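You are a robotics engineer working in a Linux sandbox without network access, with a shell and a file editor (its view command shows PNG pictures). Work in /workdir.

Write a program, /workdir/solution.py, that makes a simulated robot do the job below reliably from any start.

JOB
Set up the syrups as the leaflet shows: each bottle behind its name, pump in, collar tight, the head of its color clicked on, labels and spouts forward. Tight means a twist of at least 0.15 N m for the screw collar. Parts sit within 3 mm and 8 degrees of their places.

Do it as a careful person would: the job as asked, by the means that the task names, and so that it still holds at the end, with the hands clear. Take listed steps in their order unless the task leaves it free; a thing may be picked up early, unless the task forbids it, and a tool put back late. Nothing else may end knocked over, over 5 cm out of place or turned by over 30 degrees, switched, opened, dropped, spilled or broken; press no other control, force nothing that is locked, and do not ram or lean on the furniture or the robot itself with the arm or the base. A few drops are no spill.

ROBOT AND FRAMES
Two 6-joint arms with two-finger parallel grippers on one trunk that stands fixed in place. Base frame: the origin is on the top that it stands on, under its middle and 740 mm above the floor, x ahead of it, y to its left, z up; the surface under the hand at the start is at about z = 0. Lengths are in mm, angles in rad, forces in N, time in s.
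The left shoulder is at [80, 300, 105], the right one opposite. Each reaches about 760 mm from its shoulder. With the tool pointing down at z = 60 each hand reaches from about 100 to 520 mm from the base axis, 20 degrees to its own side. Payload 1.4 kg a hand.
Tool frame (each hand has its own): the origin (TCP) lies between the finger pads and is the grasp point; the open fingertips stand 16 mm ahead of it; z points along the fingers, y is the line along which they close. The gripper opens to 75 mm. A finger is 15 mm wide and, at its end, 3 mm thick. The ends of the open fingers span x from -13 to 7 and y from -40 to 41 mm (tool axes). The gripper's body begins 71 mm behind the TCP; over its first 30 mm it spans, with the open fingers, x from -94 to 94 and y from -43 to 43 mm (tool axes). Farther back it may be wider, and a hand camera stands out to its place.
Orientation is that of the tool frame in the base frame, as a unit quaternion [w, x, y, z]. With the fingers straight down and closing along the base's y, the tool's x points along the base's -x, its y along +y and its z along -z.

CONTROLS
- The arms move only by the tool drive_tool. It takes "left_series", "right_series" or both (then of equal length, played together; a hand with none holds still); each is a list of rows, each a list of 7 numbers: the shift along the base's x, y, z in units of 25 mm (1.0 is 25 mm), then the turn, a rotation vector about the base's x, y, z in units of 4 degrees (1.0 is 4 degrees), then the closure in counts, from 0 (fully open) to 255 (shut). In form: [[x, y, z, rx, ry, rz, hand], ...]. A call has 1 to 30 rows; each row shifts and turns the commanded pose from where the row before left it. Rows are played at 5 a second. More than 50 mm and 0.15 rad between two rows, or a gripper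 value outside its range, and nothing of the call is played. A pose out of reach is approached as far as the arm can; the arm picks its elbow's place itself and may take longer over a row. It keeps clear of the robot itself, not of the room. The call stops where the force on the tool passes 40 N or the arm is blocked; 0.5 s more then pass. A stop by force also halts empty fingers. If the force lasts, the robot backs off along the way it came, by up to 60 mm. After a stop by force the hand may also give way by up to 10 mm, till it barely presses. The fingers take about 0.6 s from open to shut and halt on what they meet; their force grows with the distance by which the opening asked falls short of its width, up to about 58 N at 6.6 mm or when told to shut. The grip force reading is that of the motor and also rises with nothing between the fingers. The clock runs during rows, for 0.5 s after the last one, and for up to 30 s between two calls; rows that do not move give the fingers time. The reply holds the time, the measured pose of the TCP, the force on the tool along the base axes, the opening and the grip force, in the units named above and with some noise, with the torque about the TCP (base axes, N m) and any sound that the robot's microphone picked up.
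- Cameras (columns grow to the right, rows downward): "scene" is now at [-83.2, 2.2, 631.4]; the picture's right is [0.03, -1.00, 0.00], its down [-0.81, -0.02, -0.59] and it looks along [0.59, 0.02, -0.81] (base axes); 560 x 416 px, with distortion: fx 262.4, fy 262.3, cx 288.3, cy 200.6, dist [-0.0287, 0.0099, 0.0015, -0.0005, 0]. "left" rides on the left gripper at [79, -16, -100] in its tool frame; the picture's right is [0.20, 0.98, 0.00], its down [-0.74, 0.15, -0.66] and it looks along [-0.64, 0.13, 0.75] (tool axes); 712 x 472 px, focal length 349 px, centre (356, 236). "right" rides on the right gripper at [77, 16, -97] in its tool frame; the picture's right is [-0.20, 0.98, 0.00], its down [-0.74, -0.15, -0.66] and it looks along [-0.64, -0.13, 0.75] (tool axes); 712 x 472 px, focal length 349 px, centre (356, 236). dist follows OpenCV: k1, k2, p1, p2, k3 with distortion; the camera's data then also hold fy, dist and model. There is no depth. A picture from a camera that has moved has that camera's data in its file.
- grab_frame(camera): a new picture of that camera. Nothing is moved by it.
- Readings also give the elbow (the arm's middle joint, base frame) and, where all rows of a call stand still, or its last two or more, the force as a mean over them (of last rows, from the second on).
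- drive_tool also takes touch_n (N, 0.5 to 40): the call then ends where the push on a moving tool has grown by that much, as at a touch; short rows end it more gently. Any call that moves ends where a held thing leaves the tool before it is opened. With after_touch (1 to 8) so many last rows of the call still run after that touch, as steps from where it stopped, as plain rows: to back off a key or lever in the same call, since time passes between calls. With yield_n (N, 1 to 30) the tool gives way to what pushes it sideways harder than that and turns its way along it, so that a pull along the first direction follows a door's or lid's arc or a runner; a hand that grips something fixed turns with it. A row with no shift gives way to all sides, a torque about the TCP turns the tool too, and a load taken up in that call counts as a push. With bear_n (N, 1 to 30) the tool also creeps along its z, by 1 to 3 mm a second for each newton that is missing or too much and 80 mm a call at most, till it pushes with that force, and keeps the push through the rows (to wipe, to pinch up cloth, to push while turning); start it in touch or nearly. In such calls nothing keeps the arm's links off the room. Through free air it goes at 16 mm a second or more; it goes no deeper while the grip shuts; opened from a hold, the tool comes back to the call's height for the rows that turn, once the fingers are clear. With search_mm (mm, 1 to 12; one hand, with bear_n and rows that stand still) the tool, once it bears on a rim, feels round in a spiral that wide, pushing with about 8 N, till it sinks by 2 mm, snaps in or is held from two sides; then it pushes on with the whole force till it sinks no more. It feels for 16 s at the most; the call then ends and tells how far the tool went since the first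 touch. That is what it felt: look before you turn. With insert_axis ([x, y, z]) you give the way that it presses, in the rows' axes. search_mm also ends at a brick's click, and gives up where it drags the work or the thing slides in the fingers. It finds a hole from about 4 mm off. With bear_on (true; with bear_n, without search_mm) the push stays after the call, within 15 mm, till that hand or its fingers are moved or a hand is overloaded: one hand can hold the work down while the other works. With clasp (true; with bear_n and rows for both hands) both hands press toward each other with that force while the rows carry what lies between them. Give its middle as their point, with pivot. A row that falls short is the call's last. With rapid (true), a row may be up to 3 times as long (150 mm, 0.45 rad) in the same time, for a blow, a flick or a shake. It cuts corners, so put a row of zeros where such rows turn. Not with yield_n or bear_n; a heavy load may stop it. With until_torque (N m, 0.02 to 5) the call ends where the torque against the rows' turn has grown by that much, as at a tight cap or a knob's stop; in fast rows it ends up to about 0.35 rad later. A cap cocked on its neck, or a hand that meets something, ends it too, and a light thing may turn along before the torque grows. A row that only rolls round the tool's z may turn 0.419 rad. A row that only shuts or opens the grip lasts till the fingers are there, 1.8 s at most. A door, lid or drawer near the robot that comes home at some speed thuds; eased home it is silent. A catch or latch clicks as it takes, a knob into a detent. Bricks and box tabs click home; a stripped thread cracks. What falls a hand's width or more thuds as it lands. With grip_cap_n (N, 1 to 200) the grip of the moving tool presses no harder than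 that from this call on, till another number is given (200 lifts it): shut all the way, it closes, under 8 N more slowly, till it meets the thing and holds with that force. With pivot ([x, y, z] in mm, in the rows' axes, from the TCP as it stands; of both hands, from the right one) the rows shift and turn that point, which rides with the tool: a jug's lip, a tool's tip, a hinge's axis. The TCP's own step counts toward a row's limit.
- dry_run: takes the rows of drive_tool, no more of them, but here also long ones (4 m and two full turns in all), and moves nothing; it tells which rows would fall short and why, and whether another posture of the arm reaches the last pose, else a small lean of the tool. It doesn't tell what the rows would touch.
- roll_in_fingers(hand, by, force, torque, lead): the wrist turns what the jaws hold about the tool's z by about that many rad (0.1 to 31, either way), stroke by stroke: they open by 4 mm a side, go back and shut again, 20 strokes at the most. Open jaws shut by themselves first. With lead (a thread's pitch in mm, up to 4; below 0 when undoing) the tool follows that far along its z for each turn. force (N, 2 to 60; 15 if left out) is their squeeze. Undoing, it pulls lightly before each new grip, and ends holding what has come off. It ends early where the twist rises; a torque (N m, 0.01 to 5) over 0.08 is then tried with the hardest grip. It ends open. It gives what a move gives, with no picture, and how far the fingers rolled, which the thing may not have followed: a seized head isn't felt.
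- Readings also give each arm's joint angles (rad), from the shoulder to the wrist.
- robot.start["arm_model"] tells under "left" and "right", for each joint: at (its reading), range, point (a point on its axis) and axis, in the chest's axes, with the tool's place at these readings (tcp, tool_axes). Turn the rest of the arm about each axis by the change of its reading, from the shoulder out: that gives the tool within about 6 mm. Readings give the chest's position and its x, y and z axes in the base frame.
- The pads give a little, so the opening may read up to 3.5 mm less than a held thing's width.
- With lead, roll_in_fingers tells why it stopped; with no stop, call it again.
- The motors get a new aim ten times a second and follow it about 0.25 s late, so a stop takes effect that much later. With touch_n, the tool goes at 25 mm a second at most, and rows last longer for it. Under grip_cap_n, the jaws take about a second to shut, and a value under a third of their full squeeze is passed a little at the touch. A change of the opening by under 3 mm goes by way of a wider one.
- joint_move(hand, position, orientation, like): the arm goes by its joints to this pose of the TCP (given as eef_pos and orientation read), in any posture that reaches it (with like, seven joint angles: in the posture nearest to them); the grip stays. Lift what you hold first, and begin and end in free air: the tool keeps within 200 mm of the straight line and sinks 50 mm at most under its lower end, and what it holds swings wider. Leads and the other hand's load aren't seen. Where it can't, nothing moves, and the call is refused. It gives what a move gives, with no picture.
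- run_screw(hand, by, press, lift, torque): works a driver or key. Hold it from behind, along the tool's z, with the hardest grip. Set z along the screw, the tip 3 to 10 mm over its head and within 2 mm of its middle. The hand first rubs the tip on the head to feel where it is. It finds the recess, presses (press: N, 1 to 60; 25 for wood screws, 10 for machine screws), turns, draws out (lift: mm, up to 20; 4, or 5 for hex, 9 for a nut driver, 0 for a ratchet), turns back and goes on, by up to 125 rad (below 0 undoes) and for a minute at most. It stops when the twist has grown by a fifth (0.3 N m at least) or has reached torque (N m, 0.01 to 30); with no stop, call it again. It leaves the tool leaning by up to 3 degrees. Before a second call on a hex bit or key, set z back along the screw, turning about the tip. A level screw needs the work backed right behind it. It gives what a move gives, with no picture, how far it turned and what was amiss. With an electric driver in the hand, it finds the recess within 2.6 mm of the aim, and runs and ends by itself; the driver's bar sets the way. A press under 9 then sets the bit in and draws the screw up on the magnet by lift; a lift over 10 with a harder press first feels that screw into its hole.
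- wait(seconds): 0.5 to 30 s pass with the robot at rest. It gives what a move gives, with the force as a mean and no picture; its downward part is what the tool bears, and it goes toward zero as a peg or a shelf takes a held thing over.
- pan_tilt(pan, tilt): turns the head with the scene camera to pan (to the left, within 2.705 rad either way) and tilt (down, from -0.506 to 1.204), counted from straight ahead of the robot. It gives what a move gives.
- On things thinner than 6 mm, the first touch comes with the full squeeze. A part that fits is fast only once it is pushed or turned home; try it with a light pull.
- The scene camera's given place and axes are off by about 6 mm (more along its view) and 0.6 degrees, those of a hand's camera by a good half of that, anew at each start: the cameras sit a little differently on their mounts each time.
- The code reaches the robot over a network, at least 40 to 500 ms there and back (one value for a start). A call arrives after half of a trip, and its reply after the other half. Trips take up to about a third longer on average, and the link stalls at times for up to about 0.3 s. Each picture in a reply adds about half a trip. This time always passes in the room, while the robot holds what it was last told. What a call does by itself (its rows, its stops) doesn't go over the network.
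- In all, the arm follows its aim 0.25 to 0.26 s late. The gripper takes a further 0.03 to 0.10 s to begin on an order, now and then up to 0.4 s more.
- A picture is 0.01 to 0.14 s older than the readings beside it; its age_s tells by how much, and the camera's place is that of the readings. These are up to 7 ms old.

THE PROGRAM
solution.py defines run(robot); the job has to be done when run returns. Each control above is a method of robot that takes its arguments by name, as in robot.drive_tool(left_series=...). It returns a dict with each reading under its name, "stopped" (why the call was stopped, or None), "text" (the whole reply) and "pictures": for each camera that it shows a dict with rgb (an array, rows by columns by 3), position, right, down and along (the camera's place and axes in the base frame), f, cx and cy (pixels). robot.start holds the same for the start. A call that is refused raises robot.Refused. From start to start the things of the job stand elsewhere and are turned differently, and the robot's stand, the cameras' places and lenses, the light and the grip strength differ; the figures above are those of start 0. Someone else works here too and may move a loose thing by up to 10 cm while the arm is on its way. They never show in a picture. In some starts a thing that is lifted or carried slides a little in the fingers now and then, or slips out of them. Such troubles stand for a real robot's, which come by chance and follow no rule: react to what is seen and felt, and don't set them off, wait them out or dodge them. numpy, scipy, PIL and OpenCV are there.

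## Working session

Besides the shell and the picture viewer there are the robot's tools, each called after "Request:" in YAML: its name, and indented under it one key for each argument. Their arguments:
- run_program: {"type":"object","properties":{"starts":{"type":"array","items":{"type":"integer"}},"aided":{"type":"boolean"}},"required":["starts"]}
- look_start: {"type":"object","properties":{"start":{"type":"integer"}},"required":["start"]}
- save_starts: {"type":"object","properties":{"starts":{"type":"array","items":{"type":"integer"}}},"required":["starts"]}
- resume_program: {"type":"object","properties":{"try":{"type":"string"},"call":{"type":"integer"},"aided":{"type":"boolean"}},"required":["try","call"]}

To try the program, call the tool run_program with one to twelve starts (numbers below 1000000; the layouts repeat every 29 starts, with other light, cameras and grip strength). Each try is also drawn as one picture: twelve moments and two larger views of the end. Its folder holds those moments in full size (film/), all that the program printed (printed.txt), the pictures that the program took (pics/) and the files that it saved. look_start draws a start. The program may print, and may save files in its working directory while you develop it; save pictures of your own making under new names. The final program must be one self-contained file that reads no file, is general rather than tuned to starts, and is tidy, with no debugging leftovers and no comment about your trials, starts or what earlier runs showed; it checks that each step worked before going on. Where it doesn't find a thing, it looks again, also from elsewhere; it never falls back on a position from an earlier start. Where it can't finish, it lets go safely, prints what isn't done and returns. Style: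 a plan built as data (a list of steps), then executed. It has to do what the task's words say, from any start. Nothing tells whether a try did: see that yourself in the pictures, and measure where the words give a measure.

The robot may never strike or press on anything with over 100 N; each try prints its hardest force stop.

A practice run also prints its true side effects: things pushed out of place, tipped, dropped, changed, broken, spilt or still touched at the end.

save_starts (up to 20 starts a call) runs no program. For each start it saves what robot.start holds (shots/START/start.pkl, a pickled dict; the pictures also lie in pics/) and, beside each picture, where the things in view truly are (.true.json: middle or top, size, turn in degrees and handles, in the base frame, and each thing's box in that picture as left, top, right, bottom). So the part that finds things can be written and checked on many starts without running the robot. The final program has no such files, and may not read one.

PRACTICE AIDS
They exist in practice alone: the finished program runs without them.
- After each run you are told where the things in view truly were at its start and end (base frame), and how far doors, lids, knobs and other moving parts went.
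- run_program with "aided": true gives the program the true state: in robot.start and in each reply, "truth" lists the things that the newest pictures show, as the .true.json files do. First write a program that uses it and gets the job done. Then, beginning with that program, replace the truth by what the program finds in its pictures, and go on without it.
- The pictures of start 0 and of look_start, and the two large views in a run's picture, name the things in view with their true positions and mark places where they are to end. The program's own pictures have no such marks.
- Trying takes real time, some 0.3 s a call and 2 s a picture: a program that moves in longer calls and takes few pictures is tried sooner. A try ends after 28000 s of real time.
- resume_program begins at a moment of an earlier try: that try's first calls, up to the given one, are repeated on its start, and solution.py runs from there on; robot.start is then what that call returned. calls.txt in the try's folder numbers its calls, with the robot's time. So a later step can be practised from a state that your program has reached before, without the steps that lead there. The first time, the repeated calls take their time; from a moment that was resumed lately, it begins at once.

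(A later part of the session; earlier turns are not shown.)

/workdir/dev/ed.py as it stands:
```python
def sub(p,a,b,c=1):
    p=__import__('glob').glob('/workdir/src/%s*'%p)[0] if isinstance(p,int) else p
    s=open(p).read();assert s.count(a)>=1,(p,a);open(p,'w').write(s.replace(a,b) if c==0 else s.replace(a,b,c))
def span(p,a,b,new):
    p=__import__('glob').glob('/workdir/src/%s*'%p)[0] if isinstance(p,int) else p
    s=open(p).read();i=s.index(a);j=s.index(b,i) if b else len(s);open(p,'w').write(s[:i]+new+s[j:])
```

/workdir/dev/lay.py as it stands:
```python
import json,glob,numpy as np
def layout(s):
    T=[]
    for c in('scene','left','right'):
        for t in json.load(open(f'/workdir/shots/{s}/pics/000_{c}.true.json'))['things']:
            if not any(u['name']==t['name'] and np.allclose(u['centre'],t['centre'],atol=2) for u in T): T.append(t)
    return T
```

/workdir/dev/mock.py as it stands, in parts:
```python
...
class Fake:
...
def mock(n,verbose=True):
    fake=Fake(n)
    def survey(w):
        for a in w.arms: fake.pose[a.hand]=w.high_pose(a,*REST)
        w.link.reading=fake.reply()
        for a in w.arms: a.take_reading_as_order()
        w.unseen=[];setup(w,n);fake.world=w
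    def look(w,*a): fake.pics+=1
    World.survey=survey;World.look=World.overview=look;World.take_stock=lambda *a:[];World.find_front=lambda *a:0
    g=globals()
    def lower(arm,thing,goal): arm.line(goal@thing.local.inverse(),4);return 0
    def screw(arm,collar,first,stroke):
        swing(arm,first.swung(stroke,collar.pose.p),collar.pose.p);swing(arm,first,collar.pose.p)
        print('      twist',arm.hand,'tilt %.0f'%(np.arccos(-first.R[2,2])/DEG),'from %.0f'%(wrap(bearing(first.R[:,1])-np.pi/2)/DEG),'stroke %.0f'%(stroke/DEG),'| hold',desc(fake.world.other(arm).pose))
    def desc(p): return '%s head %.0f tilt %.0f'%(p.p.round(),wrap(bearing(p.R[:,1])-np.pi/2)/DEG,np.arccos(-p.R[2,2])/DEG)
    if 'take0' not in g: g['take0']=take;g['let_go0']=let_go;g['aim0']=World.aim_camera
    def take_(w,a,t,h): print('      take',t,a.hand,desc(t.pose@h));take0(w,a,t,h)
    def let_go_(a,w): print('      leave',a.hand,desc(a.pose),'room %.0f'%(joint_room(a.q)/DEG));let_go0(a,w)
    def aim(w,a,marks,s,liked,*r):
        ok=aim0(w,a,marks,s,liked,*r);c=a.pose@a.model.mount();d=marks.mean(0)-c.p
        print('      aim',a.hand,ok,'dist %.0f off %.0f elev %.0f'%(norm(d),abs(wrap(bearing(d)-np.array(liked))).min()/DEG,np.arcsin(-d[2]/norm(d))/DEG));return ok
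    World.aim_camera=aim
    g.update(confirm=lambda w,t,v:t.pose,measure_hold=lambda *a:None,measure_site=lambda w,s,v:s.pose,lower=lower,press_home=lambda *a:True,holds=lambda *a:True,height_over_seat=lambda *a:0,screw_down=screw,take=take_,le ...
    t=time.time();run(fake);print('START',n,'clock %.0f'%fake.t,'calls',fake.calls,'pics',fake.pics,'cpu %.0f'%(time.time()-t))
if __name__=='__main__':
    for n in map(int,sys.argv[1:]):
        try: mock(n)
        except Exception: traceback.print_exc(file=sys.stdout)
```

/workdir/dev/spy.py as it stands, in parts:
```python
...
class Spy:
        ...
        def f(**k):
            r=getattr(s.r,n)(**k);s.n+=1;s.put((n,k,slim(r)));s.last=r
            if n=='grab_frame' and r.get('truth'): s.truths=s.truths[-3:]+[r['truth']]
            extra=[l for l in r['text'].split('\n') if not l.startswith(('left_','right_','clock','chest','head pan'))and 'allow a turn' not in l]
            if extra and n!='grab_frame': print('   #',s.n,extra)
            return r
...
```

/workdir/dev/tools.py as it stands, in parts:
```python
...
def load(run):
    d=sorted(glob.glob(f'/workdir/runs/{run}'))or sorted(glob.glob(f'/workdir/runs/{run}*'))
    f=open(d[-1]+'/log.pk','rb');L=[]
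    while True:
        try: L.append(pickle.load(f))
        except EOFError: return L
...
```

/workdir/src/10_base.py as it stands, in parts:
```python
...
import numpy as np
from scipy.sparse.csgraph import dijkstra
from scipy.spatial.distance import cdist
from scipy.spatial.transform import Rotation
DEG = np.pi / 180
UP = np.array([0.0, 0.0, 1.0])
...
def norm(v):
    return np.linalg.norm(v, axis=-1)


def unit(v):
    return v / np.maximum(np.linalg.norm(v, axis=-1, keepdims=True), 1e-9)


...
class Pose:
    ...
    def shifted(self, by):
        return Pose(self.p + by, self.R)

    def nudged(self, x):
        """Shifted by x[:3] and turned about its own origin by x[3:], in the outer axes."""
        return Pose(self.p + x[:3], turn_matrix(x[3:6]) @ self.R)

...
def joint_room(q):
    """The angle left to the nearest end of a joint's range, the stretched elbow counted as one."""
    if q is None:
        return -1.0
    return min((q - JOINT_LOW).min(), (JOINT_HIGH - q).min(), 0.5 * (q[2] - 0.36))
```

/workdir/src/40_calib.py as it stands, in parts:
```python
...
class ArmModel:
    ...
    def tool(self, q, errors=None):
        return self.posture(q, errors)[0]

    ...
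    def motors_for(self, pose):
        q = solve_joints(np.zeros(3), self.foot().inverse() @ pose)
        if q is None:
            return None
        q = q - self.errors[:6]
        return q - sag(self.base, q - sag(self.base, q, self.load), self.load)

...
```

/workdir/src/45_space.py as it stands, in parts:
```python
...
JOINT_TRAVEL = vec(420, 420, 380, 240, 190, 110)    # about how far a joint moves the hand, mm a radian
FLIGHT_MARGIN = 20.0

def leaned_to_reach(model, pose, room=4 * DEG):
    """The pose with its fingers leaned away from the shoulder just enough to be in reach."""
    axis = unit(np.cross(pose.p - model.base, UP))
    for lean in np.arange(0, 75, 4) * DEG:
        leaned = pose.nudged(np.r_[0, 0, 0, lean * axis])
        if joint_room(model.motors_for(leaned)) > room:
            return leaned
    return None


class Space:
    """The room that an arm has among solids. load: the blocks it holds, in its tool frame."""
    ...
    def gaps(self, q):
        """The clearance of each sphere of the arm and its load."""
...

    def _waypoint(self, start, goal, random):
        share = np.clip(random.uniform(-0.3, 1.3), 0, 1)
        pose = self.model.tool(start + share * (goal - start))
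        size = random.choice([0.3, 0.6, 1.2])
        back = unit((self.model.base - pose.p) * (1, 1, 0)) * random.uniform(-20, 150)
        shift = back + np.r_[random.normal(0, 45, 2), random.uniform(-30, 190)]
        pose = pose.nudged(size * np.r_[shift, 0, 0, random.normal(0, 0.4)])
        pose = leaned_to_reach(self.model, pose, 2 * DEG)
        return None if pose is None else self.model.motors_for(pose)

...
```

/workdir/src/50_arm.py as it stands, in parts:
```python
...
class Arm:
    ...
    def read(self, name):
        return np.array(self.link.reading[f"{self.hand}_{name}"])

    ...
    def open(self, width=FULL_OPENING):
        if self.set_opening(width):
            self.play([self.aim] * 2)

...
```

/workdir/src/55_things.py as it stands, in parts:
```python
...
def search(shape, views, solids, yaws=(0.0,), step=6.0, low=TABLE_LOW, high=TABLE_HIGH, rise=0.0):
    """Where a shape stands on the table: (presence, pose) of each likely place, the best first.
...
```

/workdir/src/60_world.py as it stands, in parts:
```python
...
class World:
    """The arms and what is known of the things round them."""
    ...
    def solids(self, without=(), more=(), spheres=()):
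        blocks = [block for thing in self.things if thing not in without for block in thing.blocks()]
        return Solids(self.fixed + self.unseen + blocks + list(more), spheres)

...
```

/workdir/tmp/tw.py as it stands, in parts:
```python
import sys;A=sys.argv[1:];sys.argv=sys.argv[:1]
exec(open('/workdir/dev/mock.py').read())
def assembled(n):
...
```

```bash
cd /workdir && sleep 120; grep -E "Could|START|Error" tmp/mock/*.txt; grep -h " confirm " runs/020_start*/out.txt | python3 -c "
import sys,re,numpy as np
D={}
for l in sys.stdin:
    m=re.search(r'confirm (.*?) \[(.*?)\]',l);k=m.group(1).split()[-1];D.setdefault(k,[]).append(np.linalg.norm(np.array(m.group(2).split(),float)[:2]))
for k,v in D.items(): print(k,len(v),np.percentile(v,[50,90,95,100]).round(1))
"
```

```text
tmp/mock/12.txt:Could not screw the mint collar tight: the left arm has no free way.
tmp/mock/12.txt:Could not screw the mint collar tight: the hands cannot both get at the mint bottle.
tmp/mock/12.txt:Could not screw the raspberry collar tight: the left arm has no free way.
tmp/mock/12.txt:Could not screw the raspberry collar tight: the hands cannot both get at the raspberry bottle.
tmp/mock/12.txt:Could not screw the lemon collar tight: the left arm has no free way.
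tmp/mock/12.txt:Could not screw the lemon collar tight: the left arm has no free way.
tmp/mock/12.txt:Could not click the lavender head on: the left arm has no free way.
tmp/mock/12.txt:Could not click the lavender head on: the left arm has no free way.
tmp/mock/12.txt:Could not click the mint head on: the collar of the mint bottle is not tight.
tmp/mock/12.txt:Could not click the mint head on: the collar of the mint bottle is not tight.
tmp/mock/12.txt:Could not click the raspberry head on: the collar of the raspberry bottle is not tight.
tmp/mock/12.txt:Could not click the raspberry head on: the collar of the raspberry bottle is not tight.
tmp/mock/12.txt:Could not click the lemon head on: the collar of the lemon bottle is not tight.
tmp/mock/12.txt:Could not click the lemon head on: the collar of the lemon bottle is not tight.
tmp/mock/12.txt:Could not see that the lavender spout and label face forward: the lavender bottle has no head.
tmp/mock/12.txt:Could not see that the lavender spout and label face forward: the lavender bottle has no head.
tmp/mock/12.txt:Could not see that the mint spout and label face forward: the mint bottle has no head.
tmp/mock/12.txt:Could not see that the mint spout and label face forward: the mint bottle has no head.
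tmp/mock/12.txt:Could not see that the raspberry spout and label face forward: the raspberry bottle has no head.
tmp/mock/12.txt:Could not see that the raspberry spout and label face forward: the raspberry bottle has no head.
tmp/mock/12.txt:Could not see that the lemon spout and label face forward: the lemon bottle has no head.
tmp/mock/12.txt:Could not see that the lemon spout and label face forward: the lemon bottle has no head.
tmp/mock/12.txt:START 12 clock 675 calls 277 pics 156 cpu 159
tmp/mock/13.txt:Could not screw the lemon collar tight: the left arm has no free way.
tmp/mock/13.txt:Could not screw the lemon collar tight: the left arm has no free way.
tmp/mock/13.txt:Could not click the lemon head on: the collar of the lemon bottle is not tight.
tmp/mock/13.txt:Could not click the lemon head on: the collar of the lemon bottle is not tight.
tmp/mock/13.txt:Could not see that the lemon spout and label face forward: the lemon bottle has no head.
tmp/mock/13.txt:Could not see that the lemon spout and label face forward: the lemon bottle has no head.
tmp/mock/13.txt:START 13 clock 819 calls 342 pics 213 cpu 130
tmp/mock/15.txt:Could not click the lavender head on: the left arm has no free way.
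tmp/mock/15.txt:Could not click the lavender head on: the left arm has no free way.
tmp/mock/15.txt:Could not see that the lavender spout and label face forward: the lavender bottle has no head.
tmp/mock/15.txt:Could not see that the lavender spout and label face forward: the lavender bottle has no head.
tmp/mock/15.txt:START 15 clock 1056 calls 477 pics 253 cpu 155
tmp/mock/19.txt:Could not screw the mint collar tight: the left arm has no free way.
tmp/mock/19.txt:Could not screw the mint collar tight: the hands cannot both get at the mint bottle.
tmp/mock/19.txt:Could not screw the raspberry collar tight: the left arm has no free way.
tmp/mock/19.txt:Could not screw the raspberry collar tight: the hands cannot both get at the raspberry bottle.
tmp/mock/19.txt:Could not screw the lemon collar tight: the left arm has no free way.
tmp/mock/19.txt:Could not screw the lemon collar tight: the left arm has no free way.
tmp/mock/19.txt:Could not click the lavender head on: the left arm has no free way.
tmp/mock/19.txt:Could not click the lavender head on: the left arm has no free way.
tmp/mock/19.txt:Could not click the mint head on: the collar of the mint bottle is not tight.
tmp/mock/19.txt:Could not click the mint head on: the collar of the mint bottle is not tight.
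tmp/mock/19.txt:Could not click the raspberry head on: the collar of the raspberry bottle is not tight.
tmp/mock/19.txt:Could not click the raspberry head on: the collar of the raspberry bottle is not tight.
tmp/mock/19.txt:Could not click the lemon head on: the collar of the lemon bottle is not tight.
tmp/mock/19.txt:Could not click the lemon head on: the collar of the lemon bottle is not tight.
tmp/mock/19.txt:Could not see that the lavender spout and label face forward: the lavender bottle has no head.
tmp/mock/19.txt:Could not see that the lavender spout and label face forward: the lavender bottle has no head.
tmp/mock/19.txt:Could not see that the mint spout and label face forward: the mint bottle has no head.
tmp/mock/19.txt:Could not see that the mint spout and label face forward: the mint bottle has no head.
tmp/mock/19.txt:Could not see that the raspberry spout and label face forward: the raspberry bottle has no head.
tmp/mock/19.txt:Could not see that the raspberry spout and label face forward: the raspberry bottle has no head.
tmp/mock/19.txt:Could not see that the lemon spout and label face forward: the lemon bottle has no head.
tmp/mock/19.txt:Could not see that the lemon spout and label face forward: the lemon bottle has no head.
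tmp/mock/19.txt:START 19 clock 639 calls 279 pics 156 cpu 134
tmp/mock/21.txt:Could not slip a collar over the lemon pump: no hand can bring the collar to its place.
tmp/mock/21.txt:Could not slip a collar over the lemon pump: no hand can bring the collar to its place.
tmp/mock/21.txt:Could not screw the lemon collar tight: the lemon bottle has no collar.
tmp/mock/21.txt:Could not screw the lemon collar tight: the lemon bottle has no collar.
tmp/mock/21.txt:Could not click the lemon head on: the lemon bottle has no collar.
tmp/mock/21.txt:Could not click the lemon head on: the lemon bottle has no collar.
tmp/mock/21.txt:Could not see that the lemon spout and label face forward: the lemon bottle has no head.
tmp/mock/21.txt:Could not see that the lemon spout and label face forward: the lemon bottle has no head.
tmp/mock/21.txt:START 21 clock 873 calls 390 pics 219 cpu 117
tmp/mock/23.txt:START 23 clock 1071 calls 463 pics 248 cpu 146
tmp/mock/24.txt:Could not screw the mint collar tight: the left arm has no free way.
tmp/mock/24.txt:START 24 clock 1035 calls 469 pics 243 cpu 123
tmp/mock/26.txt:Could not put a pump into the lavender bottle: the right arm has no free way.
tmp/mock/26.txt:Could not put a pump into the mint bottle: the right arm has no free way.
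tmp/mock/26.txt:Could not put a pump into the raspberry bottle: the right arm has no free way.
tmp/mock/26.txt:START 26 clock 890 calls 406 pics 234 cpu 123
tmp/mock/27.txt:Could not screw the raspberry collar tight: the right arm has no free way.
tmp/mock/27.txt:Could not screw the raspberry collar tight: the hands cannot both get at the raspberry bottle.
tmp/mock/27.txt:Could not click the raspberry head on: the collar of the raspberry bottle is not tight.
tmp/mock/27.txt:Could not click the raspberry head on: the collar of the raspberry bottle is not tight.
tmp/mock/27.txt:Could not see that the raspberry spout and label face forward: the raspberry bottle has no head.
tmp/mock/27.txt:Could not see that the raspberry spout and label face forward: the raspberry bottle has no head.
tmp/mock/27.txt:START 27 clock 877 calls 410 pics 219 cpu 111
tmp/mock/4.txt:START 4 clock 1079 calls 477 pics 244 cpu 132
bottle 118 [1.4 3.1 4.1 7.5]
pump 24 [1.  2.2 2.3 2.5]
collar 50 [1.1 2.4 3.1 7.3]
head 34 [1.5 5.1 5.8 6.7]
```

```bash
cd /workdir && python - <<'E'
exec(open('dev/ed.py').read())
sub('/workdir/dev/mock.py',"    World.aim_camera=aim\n","""    World.aim_camera=aim
    if 'route0' not in g: g['route0']=Space.route
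    cnt=[0]
    def route(s,a,b):
        t=time.time();r=route0(s,a,b)
        if r is None or time.time()-t>3:
            cnt[0]+=1;who=[f.name for f in traceback.extract_stack()][-5:-1]
            print('      ROUTE',n,cnt[0],s.model.hand,r is not None,'%.1fs'%(time.time()-t),who,desc(s.model.tool(a)),'->',desc(s.model.tool(b)))
            pickle.dump((s,a,b,who),open(f'/workdir/tmp/routes/{n}_{cnt[0]}.pk','wb'))
        return r
    Space.route=route
""")
E
mkdir -p tmp/routes; grep -B8 -m1 "Could not" tmp/mock/{12,13,15,19,21,24,26,27}.txt | cut -d/ -f3- | cut -c1-150
(for n in 12 15 26; do OMP_NUM_THREADS=1 python -u dev/mock.py $n > tmp/mock/$n.txt 2>&1; done &  for n in 13 19 27; do OMP_NUM_THREADS=1 python -u dev/mock.py $n > tmp/mock/$n.txt 2>&1; done; wait) ; grep -h ROUTE tmp/mock/*.txt | sed 's/  */ /g' | cut -c1-200
```

```text
12.txt-      aim right True dist 310 off 47 elev 10
12.txt-      aim right True dist 238 off 5 elev -1
12.txt-      leave left [289. 140. 187.] head -39 tilt 48 room 49
12.txt-Done: slip a collar over the lemon pump.
12.txt-      twist right tilt 39 from 88 stroke -70 | hold [ 285. -102.  118.] head -16 tilt 90
12.txt-Done: screw the lavender collar tight.
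12.txt-      take lemon head left [136. -23.  22.] head 17 tilt 15
12.txt-      aim right False dist 637 off 10 elev 22
12.txt:Could not screw the mint collar tight: the left arm has no free way.
--
13.txt-      leave left [375. 189. 186.] head -18 tilt 39 room 43
13.txt-Done: slip a collar over the lemon pump.
13.txt-      twist left tilt 39 from -10 stroke -70 | hold [379. -56. 119.] head 73 tilt 90
13.txt-Done: screw the lavender collar tight.
13.txt-      twist left tilt 39 from -39 stroke -40 | hold [375.  26. 116.] head 1 tilt 90
13.txt-Done: screw the mint collar tight.
13.txt-      twist right tilt 39 from 81 stroke -40 | hold [374. 106. 118.] head 1 tilt 90
13.txt-Done: screw the raspberry collar tight.
13.txt:Could not screw the lemon collar tight: the left arm has no free way.
--
15.txt-      aim left True dist 188 off 8 elev -2
15.txt-      aim right True dist 309 off 2 elev 24
15.txt-Done: bring the lemon label back to the front.
15.txt-      take lavender head left [367. 280.  22.] head -1 tilt 15
15.txt-      aim right True dist 309 off 35 elev 24
15.txt-      leave left [369. 196.  21.] head -1 tilt 15 room 47
15.txt-      take lavender head right [368. 199.  22.] head 19 tilt 47
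15.txt-      aim left True dist 239 off 3 elev -2
15.txt:Could not click the lavender head on: the left arm has no free way.
--
19.txt-      aim right False dist 542 off 17 elev 13
19.txt-      aim right True dist 240 off 19 elev -20
19.txt-      leave left [330.  82. 186.] head -39 tilt 48 room 47
19.txt-Done: slip a collar over the lemon pump.
19.txt-      twist right tilt 39 from 79 stroke -60 | hold [ 328. -157.  116.] head -16 tilt 90
19.txt-Done: screw the lavender collar tight.
19.txt-      take lemon head left [189. -76.  22.] head -23 tilt 15
19.txt-      aim right False dist 571 off 10 elev 24
19.txt:Could not screw the mint collar tight: the left arm has no free way.
--
21.txt-      aim left True dist 245 off 22 elev -7
21.txt-      leave right [392. -71. 186.] head 21 tilt 39 room 35
21.txt-Done: slip a collar over the mint pump.
21.txt-      take collar left [ 291. -245.   22.] head -80 tilt 39
21.txt-      aim right False dist 508 off 17 elev 14
21.txt-      aim right True dist 310 off 17 elev -20
21.txt-      leave left [393.   8. 186.] head -49 tilt 40 room 31
21.txt-Done: slip a collar over the raspberry pump.
21.txt:Could not slip a collar over the lemon pump: no hand can bring the collar to its place.
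--
24.txt-      aim right False dist 542 off 16 elev 13
24.txt-      aim right True dist 310 off 8 elev 9
24.txt-      leave left [339.  81. 185.] head -39 tilt 47 room 46
24.txt-Done: slip a collar over the lemon pump.
24.txt-      twist left tilt 47 from -22 stroke -60 | hold [ 334. -163.  103.] head 64 tilt 83
24.txt-Done: screw the lavender collar tight.
24.txt-      take lavender head left [201. -48.  22.] head -77 tilt 15
24.txt-      aim right False dist 545 off 13 elev 2
24.txt:Could not screw the mint collar tight: the left arm has no free way.
--
26.txt-Done: turn the mint label forward.
26.txt-      aim left True dist 217 off 15 elev 36
26.txt-      aim right True dist 312 off 4 elev -2
26.txt-Done: turn the raspberry label forward.
26.txt-      aim left True dist 239 off 4 elev 28
26.txt-      aim right True dist 238 off 9 elev -1
26.txt-Done: turn the lemon label forward.
26.txt-      take pump right [ 524. -316.  152.] head -3 tilt 54
26.txt:Could not put a pump into the lavender bottle: the right arm has no free way.
--
27.txt-      take lemon head right [262. -74.  22.] head 45 tilt 15
27.txt-      aim left False dist 777 off 19 elev 21
27.txt-      aim left True dist 309 off 34 elev 24
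27.txt-      leave right [ 369. -280.   21.] head 1 tilt 16 room 49
27.txt-      twist right tilt 39 from 81 stroke -50 | hold [373. -85. 116.] head -8 tilt 90
27.txt-Done: screw the mint collar tight.
27.txt-      take lavender head right [225.   2.  22.] head 132 tilt 15
27.txt-      aim left False dist 885 off 17 elev 19
27.txt:Could not screw the raspberry collar tight: the right arm has no free way.
 ROUTE 12 1 left False 4.7s ['aim', 'aim_camera', '<genexpr>', 'fly'] [157. 507. 232.] head 65 tilt 19 -> [203. -25. 106.] head -52 tilt 65
 ROUTE 12 2 left False 4.2s ['aim', 'aim_camera', '<genexpr>', 'fly'] [157. 507. 232.] head 65 tilt 19 -> [230. -71. 111.] head -39 tilt 65
 ROUTE 12 3 left False 5.2s ['aim', 'aim_camera', '<genexpr>', 'fly'] [157. 507. 232.] head 65 tilt 19 -> [156. 18. 146.] head -52 tilt 50
 ROUTE 12 4 left False 2.8s ['bring', 'put', 'travel', 'fly'] [ 211. -320. 58.] head -70 tilt 47 -> [286. 138. 262.] head -40 tilt 47
 ROUTE 12 5 left False 3.7s ['clear_the_front', 'put', 'travel', 'fly'] [136. -24. 58.] head 17 tilt 15 -> [367. 320. 58.] head 0 tilt 15
 ROUTE 12 6 left False 4.3s ['clear_the_front', 'put', 'travel', 'fly'] [136. -24. 58.] head 17 tilt 15 -> [367. 320. 58.] head 0 tilt 15
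 ROUTE 12 7 left False 4.5s ['clear_the_front', 'put', 'travel', 'fly'] [126. 51. 58.] head -30 tilt 15 -> [367. 320. 58.] head 0 tilt 15
 ROUTE 12 8 left False 4.0s ['clear_the_front', 'put', 'travel', 'fly'] [126. 51. 58.] head -30 tilt 15 -> [367. 320. 58.] head 0 tilt 15
 ROUTE 12 9 left False 1.3s ['attempt', 'tighten_collar', 'travel', 'fly'] [126. 51. 58.] head -30 tilt 15 -> [268. 177. 107.] head -64 tilt 83
 ROUTE 12 10 left False 1.7s ['attempt', 'tighten_collar', 'travel', 'fly'] [126. 51. 58.] head -30 tilt 15 -> [268. 177. 107.] head -64 tilt 83
 ROUTE 12 11 left False 1.1s ['attempt', 'tighten_collar', 'travel', 'fly'] [126. 51. 58.] head -30 tilt 15 -> [268. 177. 107.] head -64 tilt 83
 ROUTE 12 12 left False 1.1s ['attempt', 'tighten_collar', 'travel', 'fly'] [126. 51. 58.] head -30 tilt 15 -> [268. 177. 107.] head -64 tilt 83
 ROUTE 12 13 left False 1.6s ['set_aside', 'put', 'travel', 'fly'] [126. 51. 58.] head -30 tilt 15 -> [127. -41. 58.] head 20 tilt 15
 ROUTE 12 14 left False 1.8s ['set_aside', 'put', 'travel', 'fly'] [126. 51. 58.] head -30 tilt 15 -> [127. -41. 58.] head 20 tilt 15
 ROUTE 12 15 left False 1.7s ['set_aside', 'put', 'travel', 'fly'] [126. 51. 58.] head -30 tilt 15 -> [127. -41. 58.] head 20 tilt 15
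 ROUTE 12 16 left False 2.2s ['set_aside', 'put', 'travel', 'fly'] [126. 51. 58.] head -30 tilt 15 -> [127. -41. 58.] head 20 tilt 15
 ROUTE 12 17 left False 1.8s ['set_aside', 'put', 'travel', 'fly'] [126. 51. 58.] head -30 tilt 15 -> [127. -41. 58.] head 20 tilt 15
 ROUTE 12 18 left False 2.5s ['set_aside', 'put', 'travel', 'fly'] [126. 51. 58.] head -30 tilt 15 -> [127. -41. 58.] head 20 tilt 15
 ROUTE 12 19 left False 6.0s ['attempt', 'park', 'travel', 'fly'] [126. 51. 58.] head -30 tilt 15 -> [157. 508. 235.] head 65 tilt 20
 ROUTE 12 20 left False 6.6s ['attempt', 'park', 'travel', 'fly'] [126. 51. 58.] head -30 tilt 15 -> [157. 508. 235.] head 65 tilt 20
 ROUTE 13 1 left False 4.3s ['aim', 'aim_camera', '<genexpr>', 'fly'] [157. 507. 232.] head 65 tilt 19 -> [221. 41. 100.] head -39 tilt 65
 ROUTE 13 2 left False 2.6s ['aim', 'aim_camera', '<genexpr>', 'fly'] [349. 228. 185.] head -60 tilt 61 -> [282. -20. 131.] head -26 tilt 20
 ROUTE 13 3 right False 4.2s ['aim', 'aim_camera', '<genexpr>', 'fly'] [ 157. -508. 235.] head -65 tilt 20 -> [209. -24. 129.] head 26 tilt 80
 ROUTE 13 4 right False 3.6s ['aim', 'aim_camera', '<genexpr>', 'fly'] [ 157. -508. 235.] head -65 tilt 20 -> [290. 80. 113.] head 26 tilt 80
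 ROUTE 13 5 right False 3.2s ['aim', 'aim_camera', '<genexpr>', 'fly'] [ 157. -508. 235.] head -65 tilt 20 -> [207. 56. 129.] head 26 tilt 80
 ROUTE 13 6 left False 5.9s ['make_room', 'park', 'travel', 'fly'] [331. 106. 117.] head 1 tilt 90 -> [157. 508. 235.] head 65 tilt 20
 ROUTE 13 7 left False 6.2s ['make_room', 'park', 'travel', 'fly'] [331. 107. 116.] head 2 tilt 90 -> [157. 508. 235.] head 65 tilt 20
 ROUTE 15 1 left False 5.3s ['aim', 'aim_camera', '<genexpr>', 'fly'] [157. 507. 232.] head 65 tilt 19 -> [229. -70. 100.] head -39 tilt 65
 ROUTE 15 2 left False 4.8s ['aim', 'aim_camera', '<genexpr>', 'fly'] [351. 104. 191.] head -39 tilt 55 -> [ 338. -151. 127.] head -26 tilt 35
 ROUTE 15 3 left False 3.1s ['attempt', 'tighten_collar', 'travel', 'fly'] [345. 117. 152.] head -52 tilt 65 -> [ 344. -158. 113.] head -8 tilt 95
 ROUTE 15 4 left False 8.3s ['aim', 'aim_camera', '<genexpr>', 'fly'] [157. 508. 235.] head 65 tilt 20 -> [ 284. -152. 54.] head -52 tilt 35
 ROUTE 15 5 left True 5.9s ['aim', 'aim_camera', '<genexpr>', 'fly'] [157. 508. 235.] head 65 tilt 20 -> [352. -57. 197.] head -78 tilt 50
 ROUTE 15 6 right False 3.0s ['bring', 'put', 'travel', 'fly'] [368. 199. 57.] head 19 tilt 47 -> [ 386. -165. 260.] head 21 tilt 46
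 ROUTE 15 7 left False 6.3s ['travel', 'park', 'travel', 'fly'] [352. -57. 197.] head -78 tilt 50 -> [157. 508. 235.] head 65 tilt 20
 ROUTE 15 8 right False 2.8s ['bring', 'put', 'travel', 'fly'] [368. 199. 57.] head 19 tilt 47 -> [ 386. -165. 260.] head 21 tilt 46
 ROUTE 15 9 left False 5.6s ['travel', 'park', 'travel', 'fly'] [354. -58. 197.] head -78 tilt 50 -> [157. 508. 235.] head 65 tilt 20
 ROUTE 19 1 left False 5.3s ['aim', 'aim_camera', '<genexpr>', 'fly'] [157. 507. 232.] head 65 tilt 19 -> [ 232. -100. 105.] head -39 tilt 65
 ROUTE 19 2 right False 3.3s ['aim', 'aim_camera', '<genexpr>', 'fly'] [ 157. -508. 235.] head -65 tilt 20 -> [177. -9. 130.] head 39 tilt 80
 ROUTE 19 3 left False 3.0s ['clear_the_front', 'put', 'travel', 'fly'] [190. -76. 58.] head -23 tilt 15 -> [366. 200. 58.] head -0 tilt 14
 ROUTE 19 4 left False 3.0s ['clear_the_front', 'put', 'travel', 'fly'] [190. -76. 58.] head -23 tilt 15 -> [366. 200. 58.] head -0 tilt 14
 ROUTE 19 5 left False 5.9s ['clear_the_front', 'put', 'travel', 'fly'] [165. 0. 58.] head -7 tilt 7 -> [366. 280. 59.] head -1 tilt 6
 ROUTE 19 6 left False 5.8s ['clear_the_front', 'put', 'travel', 'fly'] [165. 0. 58.] head -7 tilt 7 -> [366. 280. 59.] head -1 tilt 6
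 ROUTE 19 7 left False 1.8s ['attempt', 'tighten_collar', 'travel', 'fly'] [165. 0. 58.] head -7 tilt 7 -> [317. 124. 117.] head -72 tilt 90
 ROUTE 19 8 left False 1.8s ['attempt', 'tighten_collar', 'travel', 'fly'] [165. 0. 58.] head -7 tilt 7 -> [317. 124. 117.] head -72 tilt 90
 ROUTE 19 9 left False 1.7s ['attempt', 'tighten_collar', 'travel', 'fly'] [165. 0. 58.] head -7 tilt 7 -> [317. 124. 117.] head -72 tilt 90
 ROUTE 19 10 left False 1.5s ['attempt', 'tighten_collar', 'travel', 'fly'] [165. 0. 58.] head -7 tilt 7 -> [317. 124. 117.] head -72 tilt 90
 ROUTE 19 11 left False 3.1s ['set_aside', 'put', 'travel', 'fly'] [165. 0. 58.] head -7 tilt 7 -> [131. -37. 58.] head -110 tilt 14
 ROUTE 19 12 left False 3.2s ['set_aside', 'put', 'travel', 'fly'] [165. 0. 58.] head -7 tilt 7 -> [131. -37. 58.] head -110 tilt 14
 ROUTE 19 13 left False 1.9s ['set_aside', 'put', 'travel', 'fly'] [165. 0. 58.] head -7 tilt 7 -> [131. -37. 58.] head -110 tilt 14
 ROUTE 19 14 left False 2.5s ['set_aside', 'put', 'travel', 'fly'] [165. 0. 58.] head -7 tilt 7 -> [131. -37. 58.] head -110 tilt 14
 ROUTE 19 15 left False 2.0s ['set_aside', 'put', 'travel', 'fly'] [165. 0. 58.] head -7 tilt 7 -> [131. -37. 58.] head -110 tilt 14
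 ROUTE 19 16 left False 2.9s ['set_aside', 'put', 'travel', 'fly'] [165. 0. 58.] head -7 tilt 7 -> [131. -37. 58.] head -110 tilt 14
 ROUTE 19 17 left False 8.5s ['attempt', 'park', 'travel', 'fly'] [165. 0. 58.] head -7 tilt 7 -> [157. 508. 235.] head 65 tilt 20
 ROUTE 19 18 left False 8.7s ['attempt', 'park', 'travel', 'fly'] [165. 0. 58.] head -7 tilt 7 -> [157. 508. 235.] head 65 tilt 20
 ROUTE 26 1 left False 4.4s ['aim', 'aim_camera', '<genexpr>', 'fly'] [157. 507. 232.] head 65 tilt 19 -> [226. -70. 100.] head -39 tilt 65
 ROUTE 26 2 left False 4.3s ['aim', 'aim_camera', '<genexpr>', 'fly'] [157. 507. 232.] head 65 tilt 19 -> [ 285. -129. 61.] head -26 tilt 65
 ROUTE 26 3 right False 4.7s ['close_on', 'come_near', 'travel', 'fly'] [289. 18. 74.] head 39 tilt 50 -> [ 480. -313. 184.] head -3 tilt 54
 ROUTE 26 4 right False 4.9s ['close_on', 'come_near', 'travel', 'fly'] [289. 18. 74.] head 39 tilt 50 -> [ 480. -313. 184.] head -3 tilt 54
 ROUTE 26 5 right False 5.0s ['close_on', 'come_near', 'travel', 'fly'] [290. 18. 76.] head 39 tilt 50 -> [ 480. -313. 184.] head -3 tilt 54
 ROUTE 26 6 right False 5.0s ['close_on', 'come_near', 'travel', 'fly'] [290. 18. 76.] head 39 tilt 50 -> [ 480. -313. 184.] head -3 tilt 54
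 ROUTE 26 7 right False 4.9s ['close_on', 'come_near', 'travel', 'fly'] [290. 18. 76.] head 39 tilt 50 -> [ 480. -313. 184.] head -3 tilt 54
 ROUTE 26 8 right False 5.0s ['close_on', 'come_near', 'travel', 'fly'] [290. 18. 76.] head 39 tilt 50 -> [ 480. -313. 184.] head -3 tilt 54
 ROUTE 27 1 left False 4.3s ['aim', 'aim_camera', '<genexpr>', 'fly'] [157. 507. 232.] head 65 tilt 19 -> [216. -74. 98.] head -39 tilt 65
 ROUTE 27 2 left False 2.6s ['attempt', 'tighten_collar', 'travel', 'fly'] [337. 128. 171.] head -65 tilt 80 -> [ 332. -160. 113.] head -8 tilt 95
 ROUTE 27 3 right False 5.1s ['clear_the_front', 'put', 'travel', 'fly'] [225. 2. 59.] head 132 tilt 15 -> [ 367. -400. 58.] head -0 tilt 15
 ROUTE 27 4 right False 4.6s ['clear_the_front', 'put', 'travel', 'fly'] [225. 2. 59.] head 132 tilt 15 -> [ 367. -400. 58.] head -0 tilt 15
 ROUTE 27 5 left False 2.5s ['aim', 'aim_camera', '<genexpr>', 'fly'] [337. 180. 196.] head -78 tilt 50 -> [216. -74. 83.] head -39 tilt 65
 ROUTE 27 6 left False 2.2s ['aim', 'aim_camera', '<genexpr>', 'fly'] [337. 180. 196.] head -78 tilt 50 -> [ 200. -112. 83.] head -26 tilt 65
```

```bash
cd /workdir && cat > tmp/rt.py <<'E'
exec(open('/workdir/dev/tools.py').read())
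names=['12_1','12_4','12_5','12_7','12_19','13_1','13_3','13_4','13_6','15_2','15_3','15_4','15_7','19_3','19_17','26_2','26_3','27_2','27_3']
def nm(i,s):
    n=len(s.load)
    return 'fin' if i<34 else 'palm%d'%(i-34) if i<56 else 'cam' if i==56 else 'load' if i<57+n else 'link%d'%(i-57-n)
if __name__=='__main__':
  for k in names:
    s,a,b,who=pickle.load(open(f'/workdir/tmp/routes/{k}.pk','rb'))
    o=[]
    for q in (a,b):
        g=s.gaps(q);i=g.argmin();o.append('%s %s %.0f'%((q/DEG).round(),nm(i,s),g[i]))
        P=s.model.tool(q)
        if g.min()<40:
          for z in (40,80,120,160):
            qq=s.model.motors_for(P.shifted(z*UP))
            if qq is not None: g=s.gaps(qq);o.append('%s%.0f/r%.0f'%(nm(g.argmin(),s)+':',g.min(),joint_room(qq)/DEG))
    print(k,*o)
  t=time.time();[s.gaps(a) for _ in range(200)];print((time.time()-t)/200,len(s.solids.middles))
E
python tmp/rt.py | sed 's/  */ /g; s/\. / /g'
```

```text
12_1 [ 65 -12 89 83 -0 -0.] cam 71 [-74 -19 147 -12 -20 -10.] cam 24 link0:12/r35 palm14:-2/r44 palm14:-40/r51 palm10:-42/r46
12_4 [-77 56 46 30 -6 -5.] link0 10 link2:2/r6 [-33 -26 102 56 5 4.] load 28 load:67/r24 link9:80/r15 link9:84/r3
12_5 [-77 15 101 65 -15 -94.] cam 35 cam:34/r15 cam:34/r5 cam:33/r-4 cam:33/r-15 [ 4 5 113 46 1 3.] load 37 load:77/r32 link9:85/r23 link9:85/r14 cam:84/r4
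12_7 [-75 -4 123 51 -11 -45.] load -8 load:16/r28 cam:36/r19 cam:37/r10 cam:37/r0 [ 4 5 113 46 1 4.] load 37 load:77/r33 link9:85/r24 link9:85/r15 link9:84/r5
12_19 [-75 -4 123 51 -11 -45.] load -8 load:16/r28 cam:36/r19 cam:37/r10 cam:37/r0 [ 65 -12 89 83 0 0.] cam 72
13_1 [ 65 -12 89 83 -0 -0.] cam 71 [-72 -31 154 -5 -30 -15.] link0 16 link0:-3/r29 palm15:-24/r38 palm14:-54/r47 fin:-45/r48
13_3 [-65 -12 89 83 0 0.] cam 71 [ 88 -23 155 -23 60 18.] palm12 14 fin:-11/r22 fin:-25/r22 fin:-36/r22 fin:-40/r22
13_4 [-65 -12 89 83 -0 -0.] cam 71 [ 74 8 135 -39 47 11.] cam 18 link0:-4/r35 link0:-28/r35 palm16:-39/r35 palm16:-59/r35
13_6 [-62 -3 162 -70 -63 0.] cam 3 fin:23/r18 fin:8/r19 fin:-6/r19 fin:-13/r19 [ 65 -12 89 83 0 0.] cam 73
15_2 [-32 -20 120 25 6 4.] fin 37 fin:64/r45 link9:79/r39 link9:81/r33 link9:84/r25 [-62 42 49 59 -20 -31.] cam 11 cam:-9/r3
15_3 [-21 -26 139 4 28 14.] fin 28 fin:29/r44 fin:20/r50 fin:16/r45 fin:10/r39 [-75 42 105 -71 -67 12.] cam 1 fin:1/r15 palm11:3/r15 palm3:2/r15 link0:-8/r15
15_4 [ 65 -12 89 83 0 0.] cam 73 [-65 31 84 30 -8 -11.] fin 21 fin:28/r28 fin:41/r23 palm12:49/r17 palm12:40/r6
15_7 [-44 11 85 37 26 24.] fin 13 cam:-1/r27 cam:-4/r19 cam:7/r7 [ 65 -12 89 83 0 0.] cam 73
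19_3 [-71 26 86 57 -11 -47.] palm15 32 link0:29/r22 link0:26/r13 link0:35/r2 palm12:31/r-15 [-18 9 109 48 -5 -17.] load 37 palm0:50/r31 palm0:56/r22 palm0:72/r13 link9:82/r3
19_17 [-67 13 104 59 -6 -60.] load -5 load:15/r20 cam:29/r11 cam:29/r1 cam:32/r-9 [ 65 -12 89 83 0 0.] cam 71
26_2 [ 65 -12 89 83 -0 -0.] cam 71 [-74 21 116 -12 -42 -25.] cam 11 link0:-21/r39 link0:-43/r39 link2:-70/r39 link0:-67/r34
26_3 [ 59 -2 129 3 15 13.] palm15 29 palm15:26/r51 fin:32/r47 fin:29/r43 fin:30/r37 [ -1 -5 109 20 1 1.] fin 30 fin:52/r40 link9:85/r34 link9:85/r27 link9:84/r19
27_2 [ -8 -26 147 -14 56 15.] fin 35 fin:36/r26 fin:35/r26 fin:28/r26 fin:27/r26 [-77 42 105 -72 -68 13.] cam 0 fin:3/r14 palm11:2/r14 palm3:2/r14 link0:-4/r14
27_3 [ 61 15 100 59 -14 -70.] cam 34 cam:42/r20 cam:56/r11 cam:70/r2 link9:77/r-9 [-18 9 109 48 -4 -17.] load 37 palm15:77/r31 link9:84/r22 link9:84/r13 link9:82/r3
0.0010262739658355713 63
```

```bash
cd /workdir && python - <<'E'
exec(open('dev/ed.py').read())
span(45,"    def _waypoint(self",None,'''    def _waypoint(self, start, goal, near, random):
        """A posture to try for a route: round a given one, or above and behind the straight way."""
        size, local = random.choice([0.3, 0.6, 1.2]), random.random() < 0.5
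        if local and self.most_lean == np.pi:
            q = near + size * random.normal(0, 110, 6) / JOINT_TRAVEL
            return q if joint_room(q) > 0 else None
        share = np.clip(random.uniform(-0.3, 1.3), 0, 1)
        pose = self.model.tool(near if local else start + share * (goal - start))
        back = unit((self.model.base - pose.p) * (1, 1, 0)) * random.uniform(-20, 150)
        shift = back + np.r_[random.normal(0, 45, 2), random.uniform(-30, 190)]
        pose = leaned_to_reach(self.model, pose.nudged(size * np.r_[shift, 0, 0, random.normal(0, 0.4)]), 2 * DEG)
        return None if pose is None else self.model.motors_for(pose)

    def route(self, start, goal, effort):
        """Closely spaced joint angles from start to goal that keep clear of everything; or None.

        A tree of free paths grows from each end until the two meet, effort times at the most."""
        ends = [(q, self.gaps(q) - 1.5) for q in (start, goal)]

        def advance(a, b):
            """The points of a straight way up to the first hindrance, and whether there was none."""
            points, done, slack, length = [], 0.0, 0.0, joint_distance(a, b)
            while done < length:
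                done = min(done + 14 + 0.6 * slack, length)
                q = a + (b - a) * done / length
                needed = np.min([gaps + 0.006 * margin * joint_distance(q, end) for end, gaps in ends], 0)
                slack = (self.gaps(q) - np.minimum(needed, margin)).min()
                if slack < 0:
                    return points, False
                points.append(q)
            return points, True

        def grow(tree, target):
            path = tree[joint_distance(np.array([path[-1] for path in tree]), target).argmin()]
            points, arrived = advance(path[-1], target)
            tree += [path + points[:count] for count in range(len(points), 0, -2)]
            return path + points, arrived

        random, trees = np.random.default_rng(0), ([[start]], [[goal]])
        for count in range(effort):
            margin, side = np.interp(count, (150, 600), (FLIGHT_MARGIN, 9)), count % 2
            near = trees[side][random.integers(len(trees[side]))][-1]
            target = self._waypoint(start, goal, near, random) if count else start
            if target is not None:
                mine = grow(trees[side], target)[0]
                theirs, met = grow(trees[1 - side], mine[-1])
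                if met:
                    break
        else:
            return None
        path = (mine + theirs[::-1])[::1 - 2 * side]
        for _ in range(40 * bool(count)):
            first, last = np.sort(random.integers(len(path), size=2))
            points, arrived = advance(path[first], path[last])
            if arrived:
                path[first + 1:last + 1] = points
        return np.vstack([np.linspace(a, b, int(joint_distance(a, b) / 14) + 2)[1:] for a, b in zip(path, path[1:])])


''')
sub(45,'''def leaned_to_reach(''','''def joint_distance(q, other):
    return norm((q - other) * JOINT_TRAVEL)


def leaned_to_reach(''')
sub(10,"from scipy.sparse.csgraph import dijkstra\n","")
E
cat > tmp/rt2.py <<'E'
exec(open('/workdir/dev/tools.py').read())
seen=[]
for f in sorted(glob.glob('/workdir/tmp/routes/*.pk'))[int(sys.argv[1])::2]:
    s,a,b,who=pickle.load(open(f,'rb'))
    if any(np.allclose(np.r_[a,b],x,atol=.02) for x in seen): continue
    seen.append(np.r_[a,b]);t=time.time();r=s.route(a,b,1500)
    print(f.split('/')[-1],who[1],'%.1fs'%(time.time()-t),'direct %.0f'%joint_distance(a,b),r is not None and 'len %.0f gap %.0f'%(joint_distance(r[1:],r[:-1]).sum(),min(s.gaps(q).min() for q in r)),flush=True)
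E
(OMP_NUM_THREADS=1 python tmp/rt2.py 0 & OMP_NUM_THREADS=1 python tmp/rt2.py 1; wait) | sort
```

```text
12_1.pk aim_camera 5.0s direct 1164 len 1813 gap 10
12_10.pk tighten_collar 5.4s direct 850 False
12_11.pk tighten_collar 5.2s direct 850 False
12_13.pk put 4.8s direct 275 False
12_14.pk put 5.1s direct 275 False
12_19.pk park 5.8s direct 1067 False
12_2.pk aim_camera 3.9s direct 1153 len 2311 gap 10
12_3.pk aim_camera 1.2s direct 1131 len 1904 gap 19
12_4.pk put 1.5s direct 785 len 1075 gap 18
12_5.pk put 0.6s direct 633 len 1022 gap 23
12_6.pk put 1.2s direct 633 len 986 gap 24
12_7.pk put 2.2s direct 597 len 813 gap -4
12_8.pk put 2.2s direct 597 len 829 gap -4
13_1.pk aim_camera 5.8s direct 1163 False
13_2.pk aim_camera 1.4s direct 660 len 798 gap 14
13_3.pk aim_camera 4.1s direct 1298 len 2215 gap 9
13_4.pk aim_camera 4.5s direct 1200 False
13_5.pk aim_camera 5.5s direct 1281 len 1962 gap 10
13_6.pk park 1.1s direct 1247 len 1569 gap 4
13_7.pk park 1.2s direct 1247 len 1500 gap 3
15_1.pk aim_camera 5.1s direct 1161 len 1764 gap 10
15_2.pk aim_camera 2.3s direct 716 len 802 gap 9
15_3.pk tighten_collar 3.8s direct 807 len 1571 gap 1
15_4.pk aim_camera 0.7s direct 1032 len 1185 gap 21
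15_5.pk aim_camera 1.0s direct 844 len 1079 gap 13
15_6.pk put 3.5s direct 604 len 1434 gap 11
15_7.pk park 0.2s direct 844 len 923 gap 16
19_1.pk aim_camera 5.3s direct 1155 False
19_10.pk tighten_collar 5.3s direct 868 False
19_11.pk put 5.7s direct 202 False
19_12.pk put 5.3s direct 202 False
19_17.pk park 4.9s direct 1001 False
19_18.pk park 4.8s direct 1001 False
19_2.pk aim_camera 2.7s direct 1330 len 2321 gap 12
19_3.pk put 0.4s direct 440 len 812 gap 21
19_4.pk put 0.4s direct 440 len 812 gap 21
19_5.pk put 5.3s direct 477 False
19_6.pk put 4.6s direct 477 False
19_8.pk tighten_collar 4.9s direct 868 False
26_1.pk aim_camera 5.1s direct 1165 False
26_2.pk aim_camera 5.5s direct 1144 False
26_3.pk come_near 0.2s direct 473 len 629 gap 20
26_4.pk come_near 0.2s direct 473 len 616 gap 22
27_1.pk aim_camera 4.0s direct 1178 len 1964 gap 15
27_2.pk tighten_collar 4.4s direct 897 len 1338 gap 0
27_3.pk put 0.3s direct 598 len 754 gap 20
27_4.pk put 0.4s direct 598 len 754 gap 20
27_5.pk aim_camera 2.0s direct 757 len 1141 gap 14
27_6.pk aim_camera 2.9s direct 783 len 1312 gap 12
```

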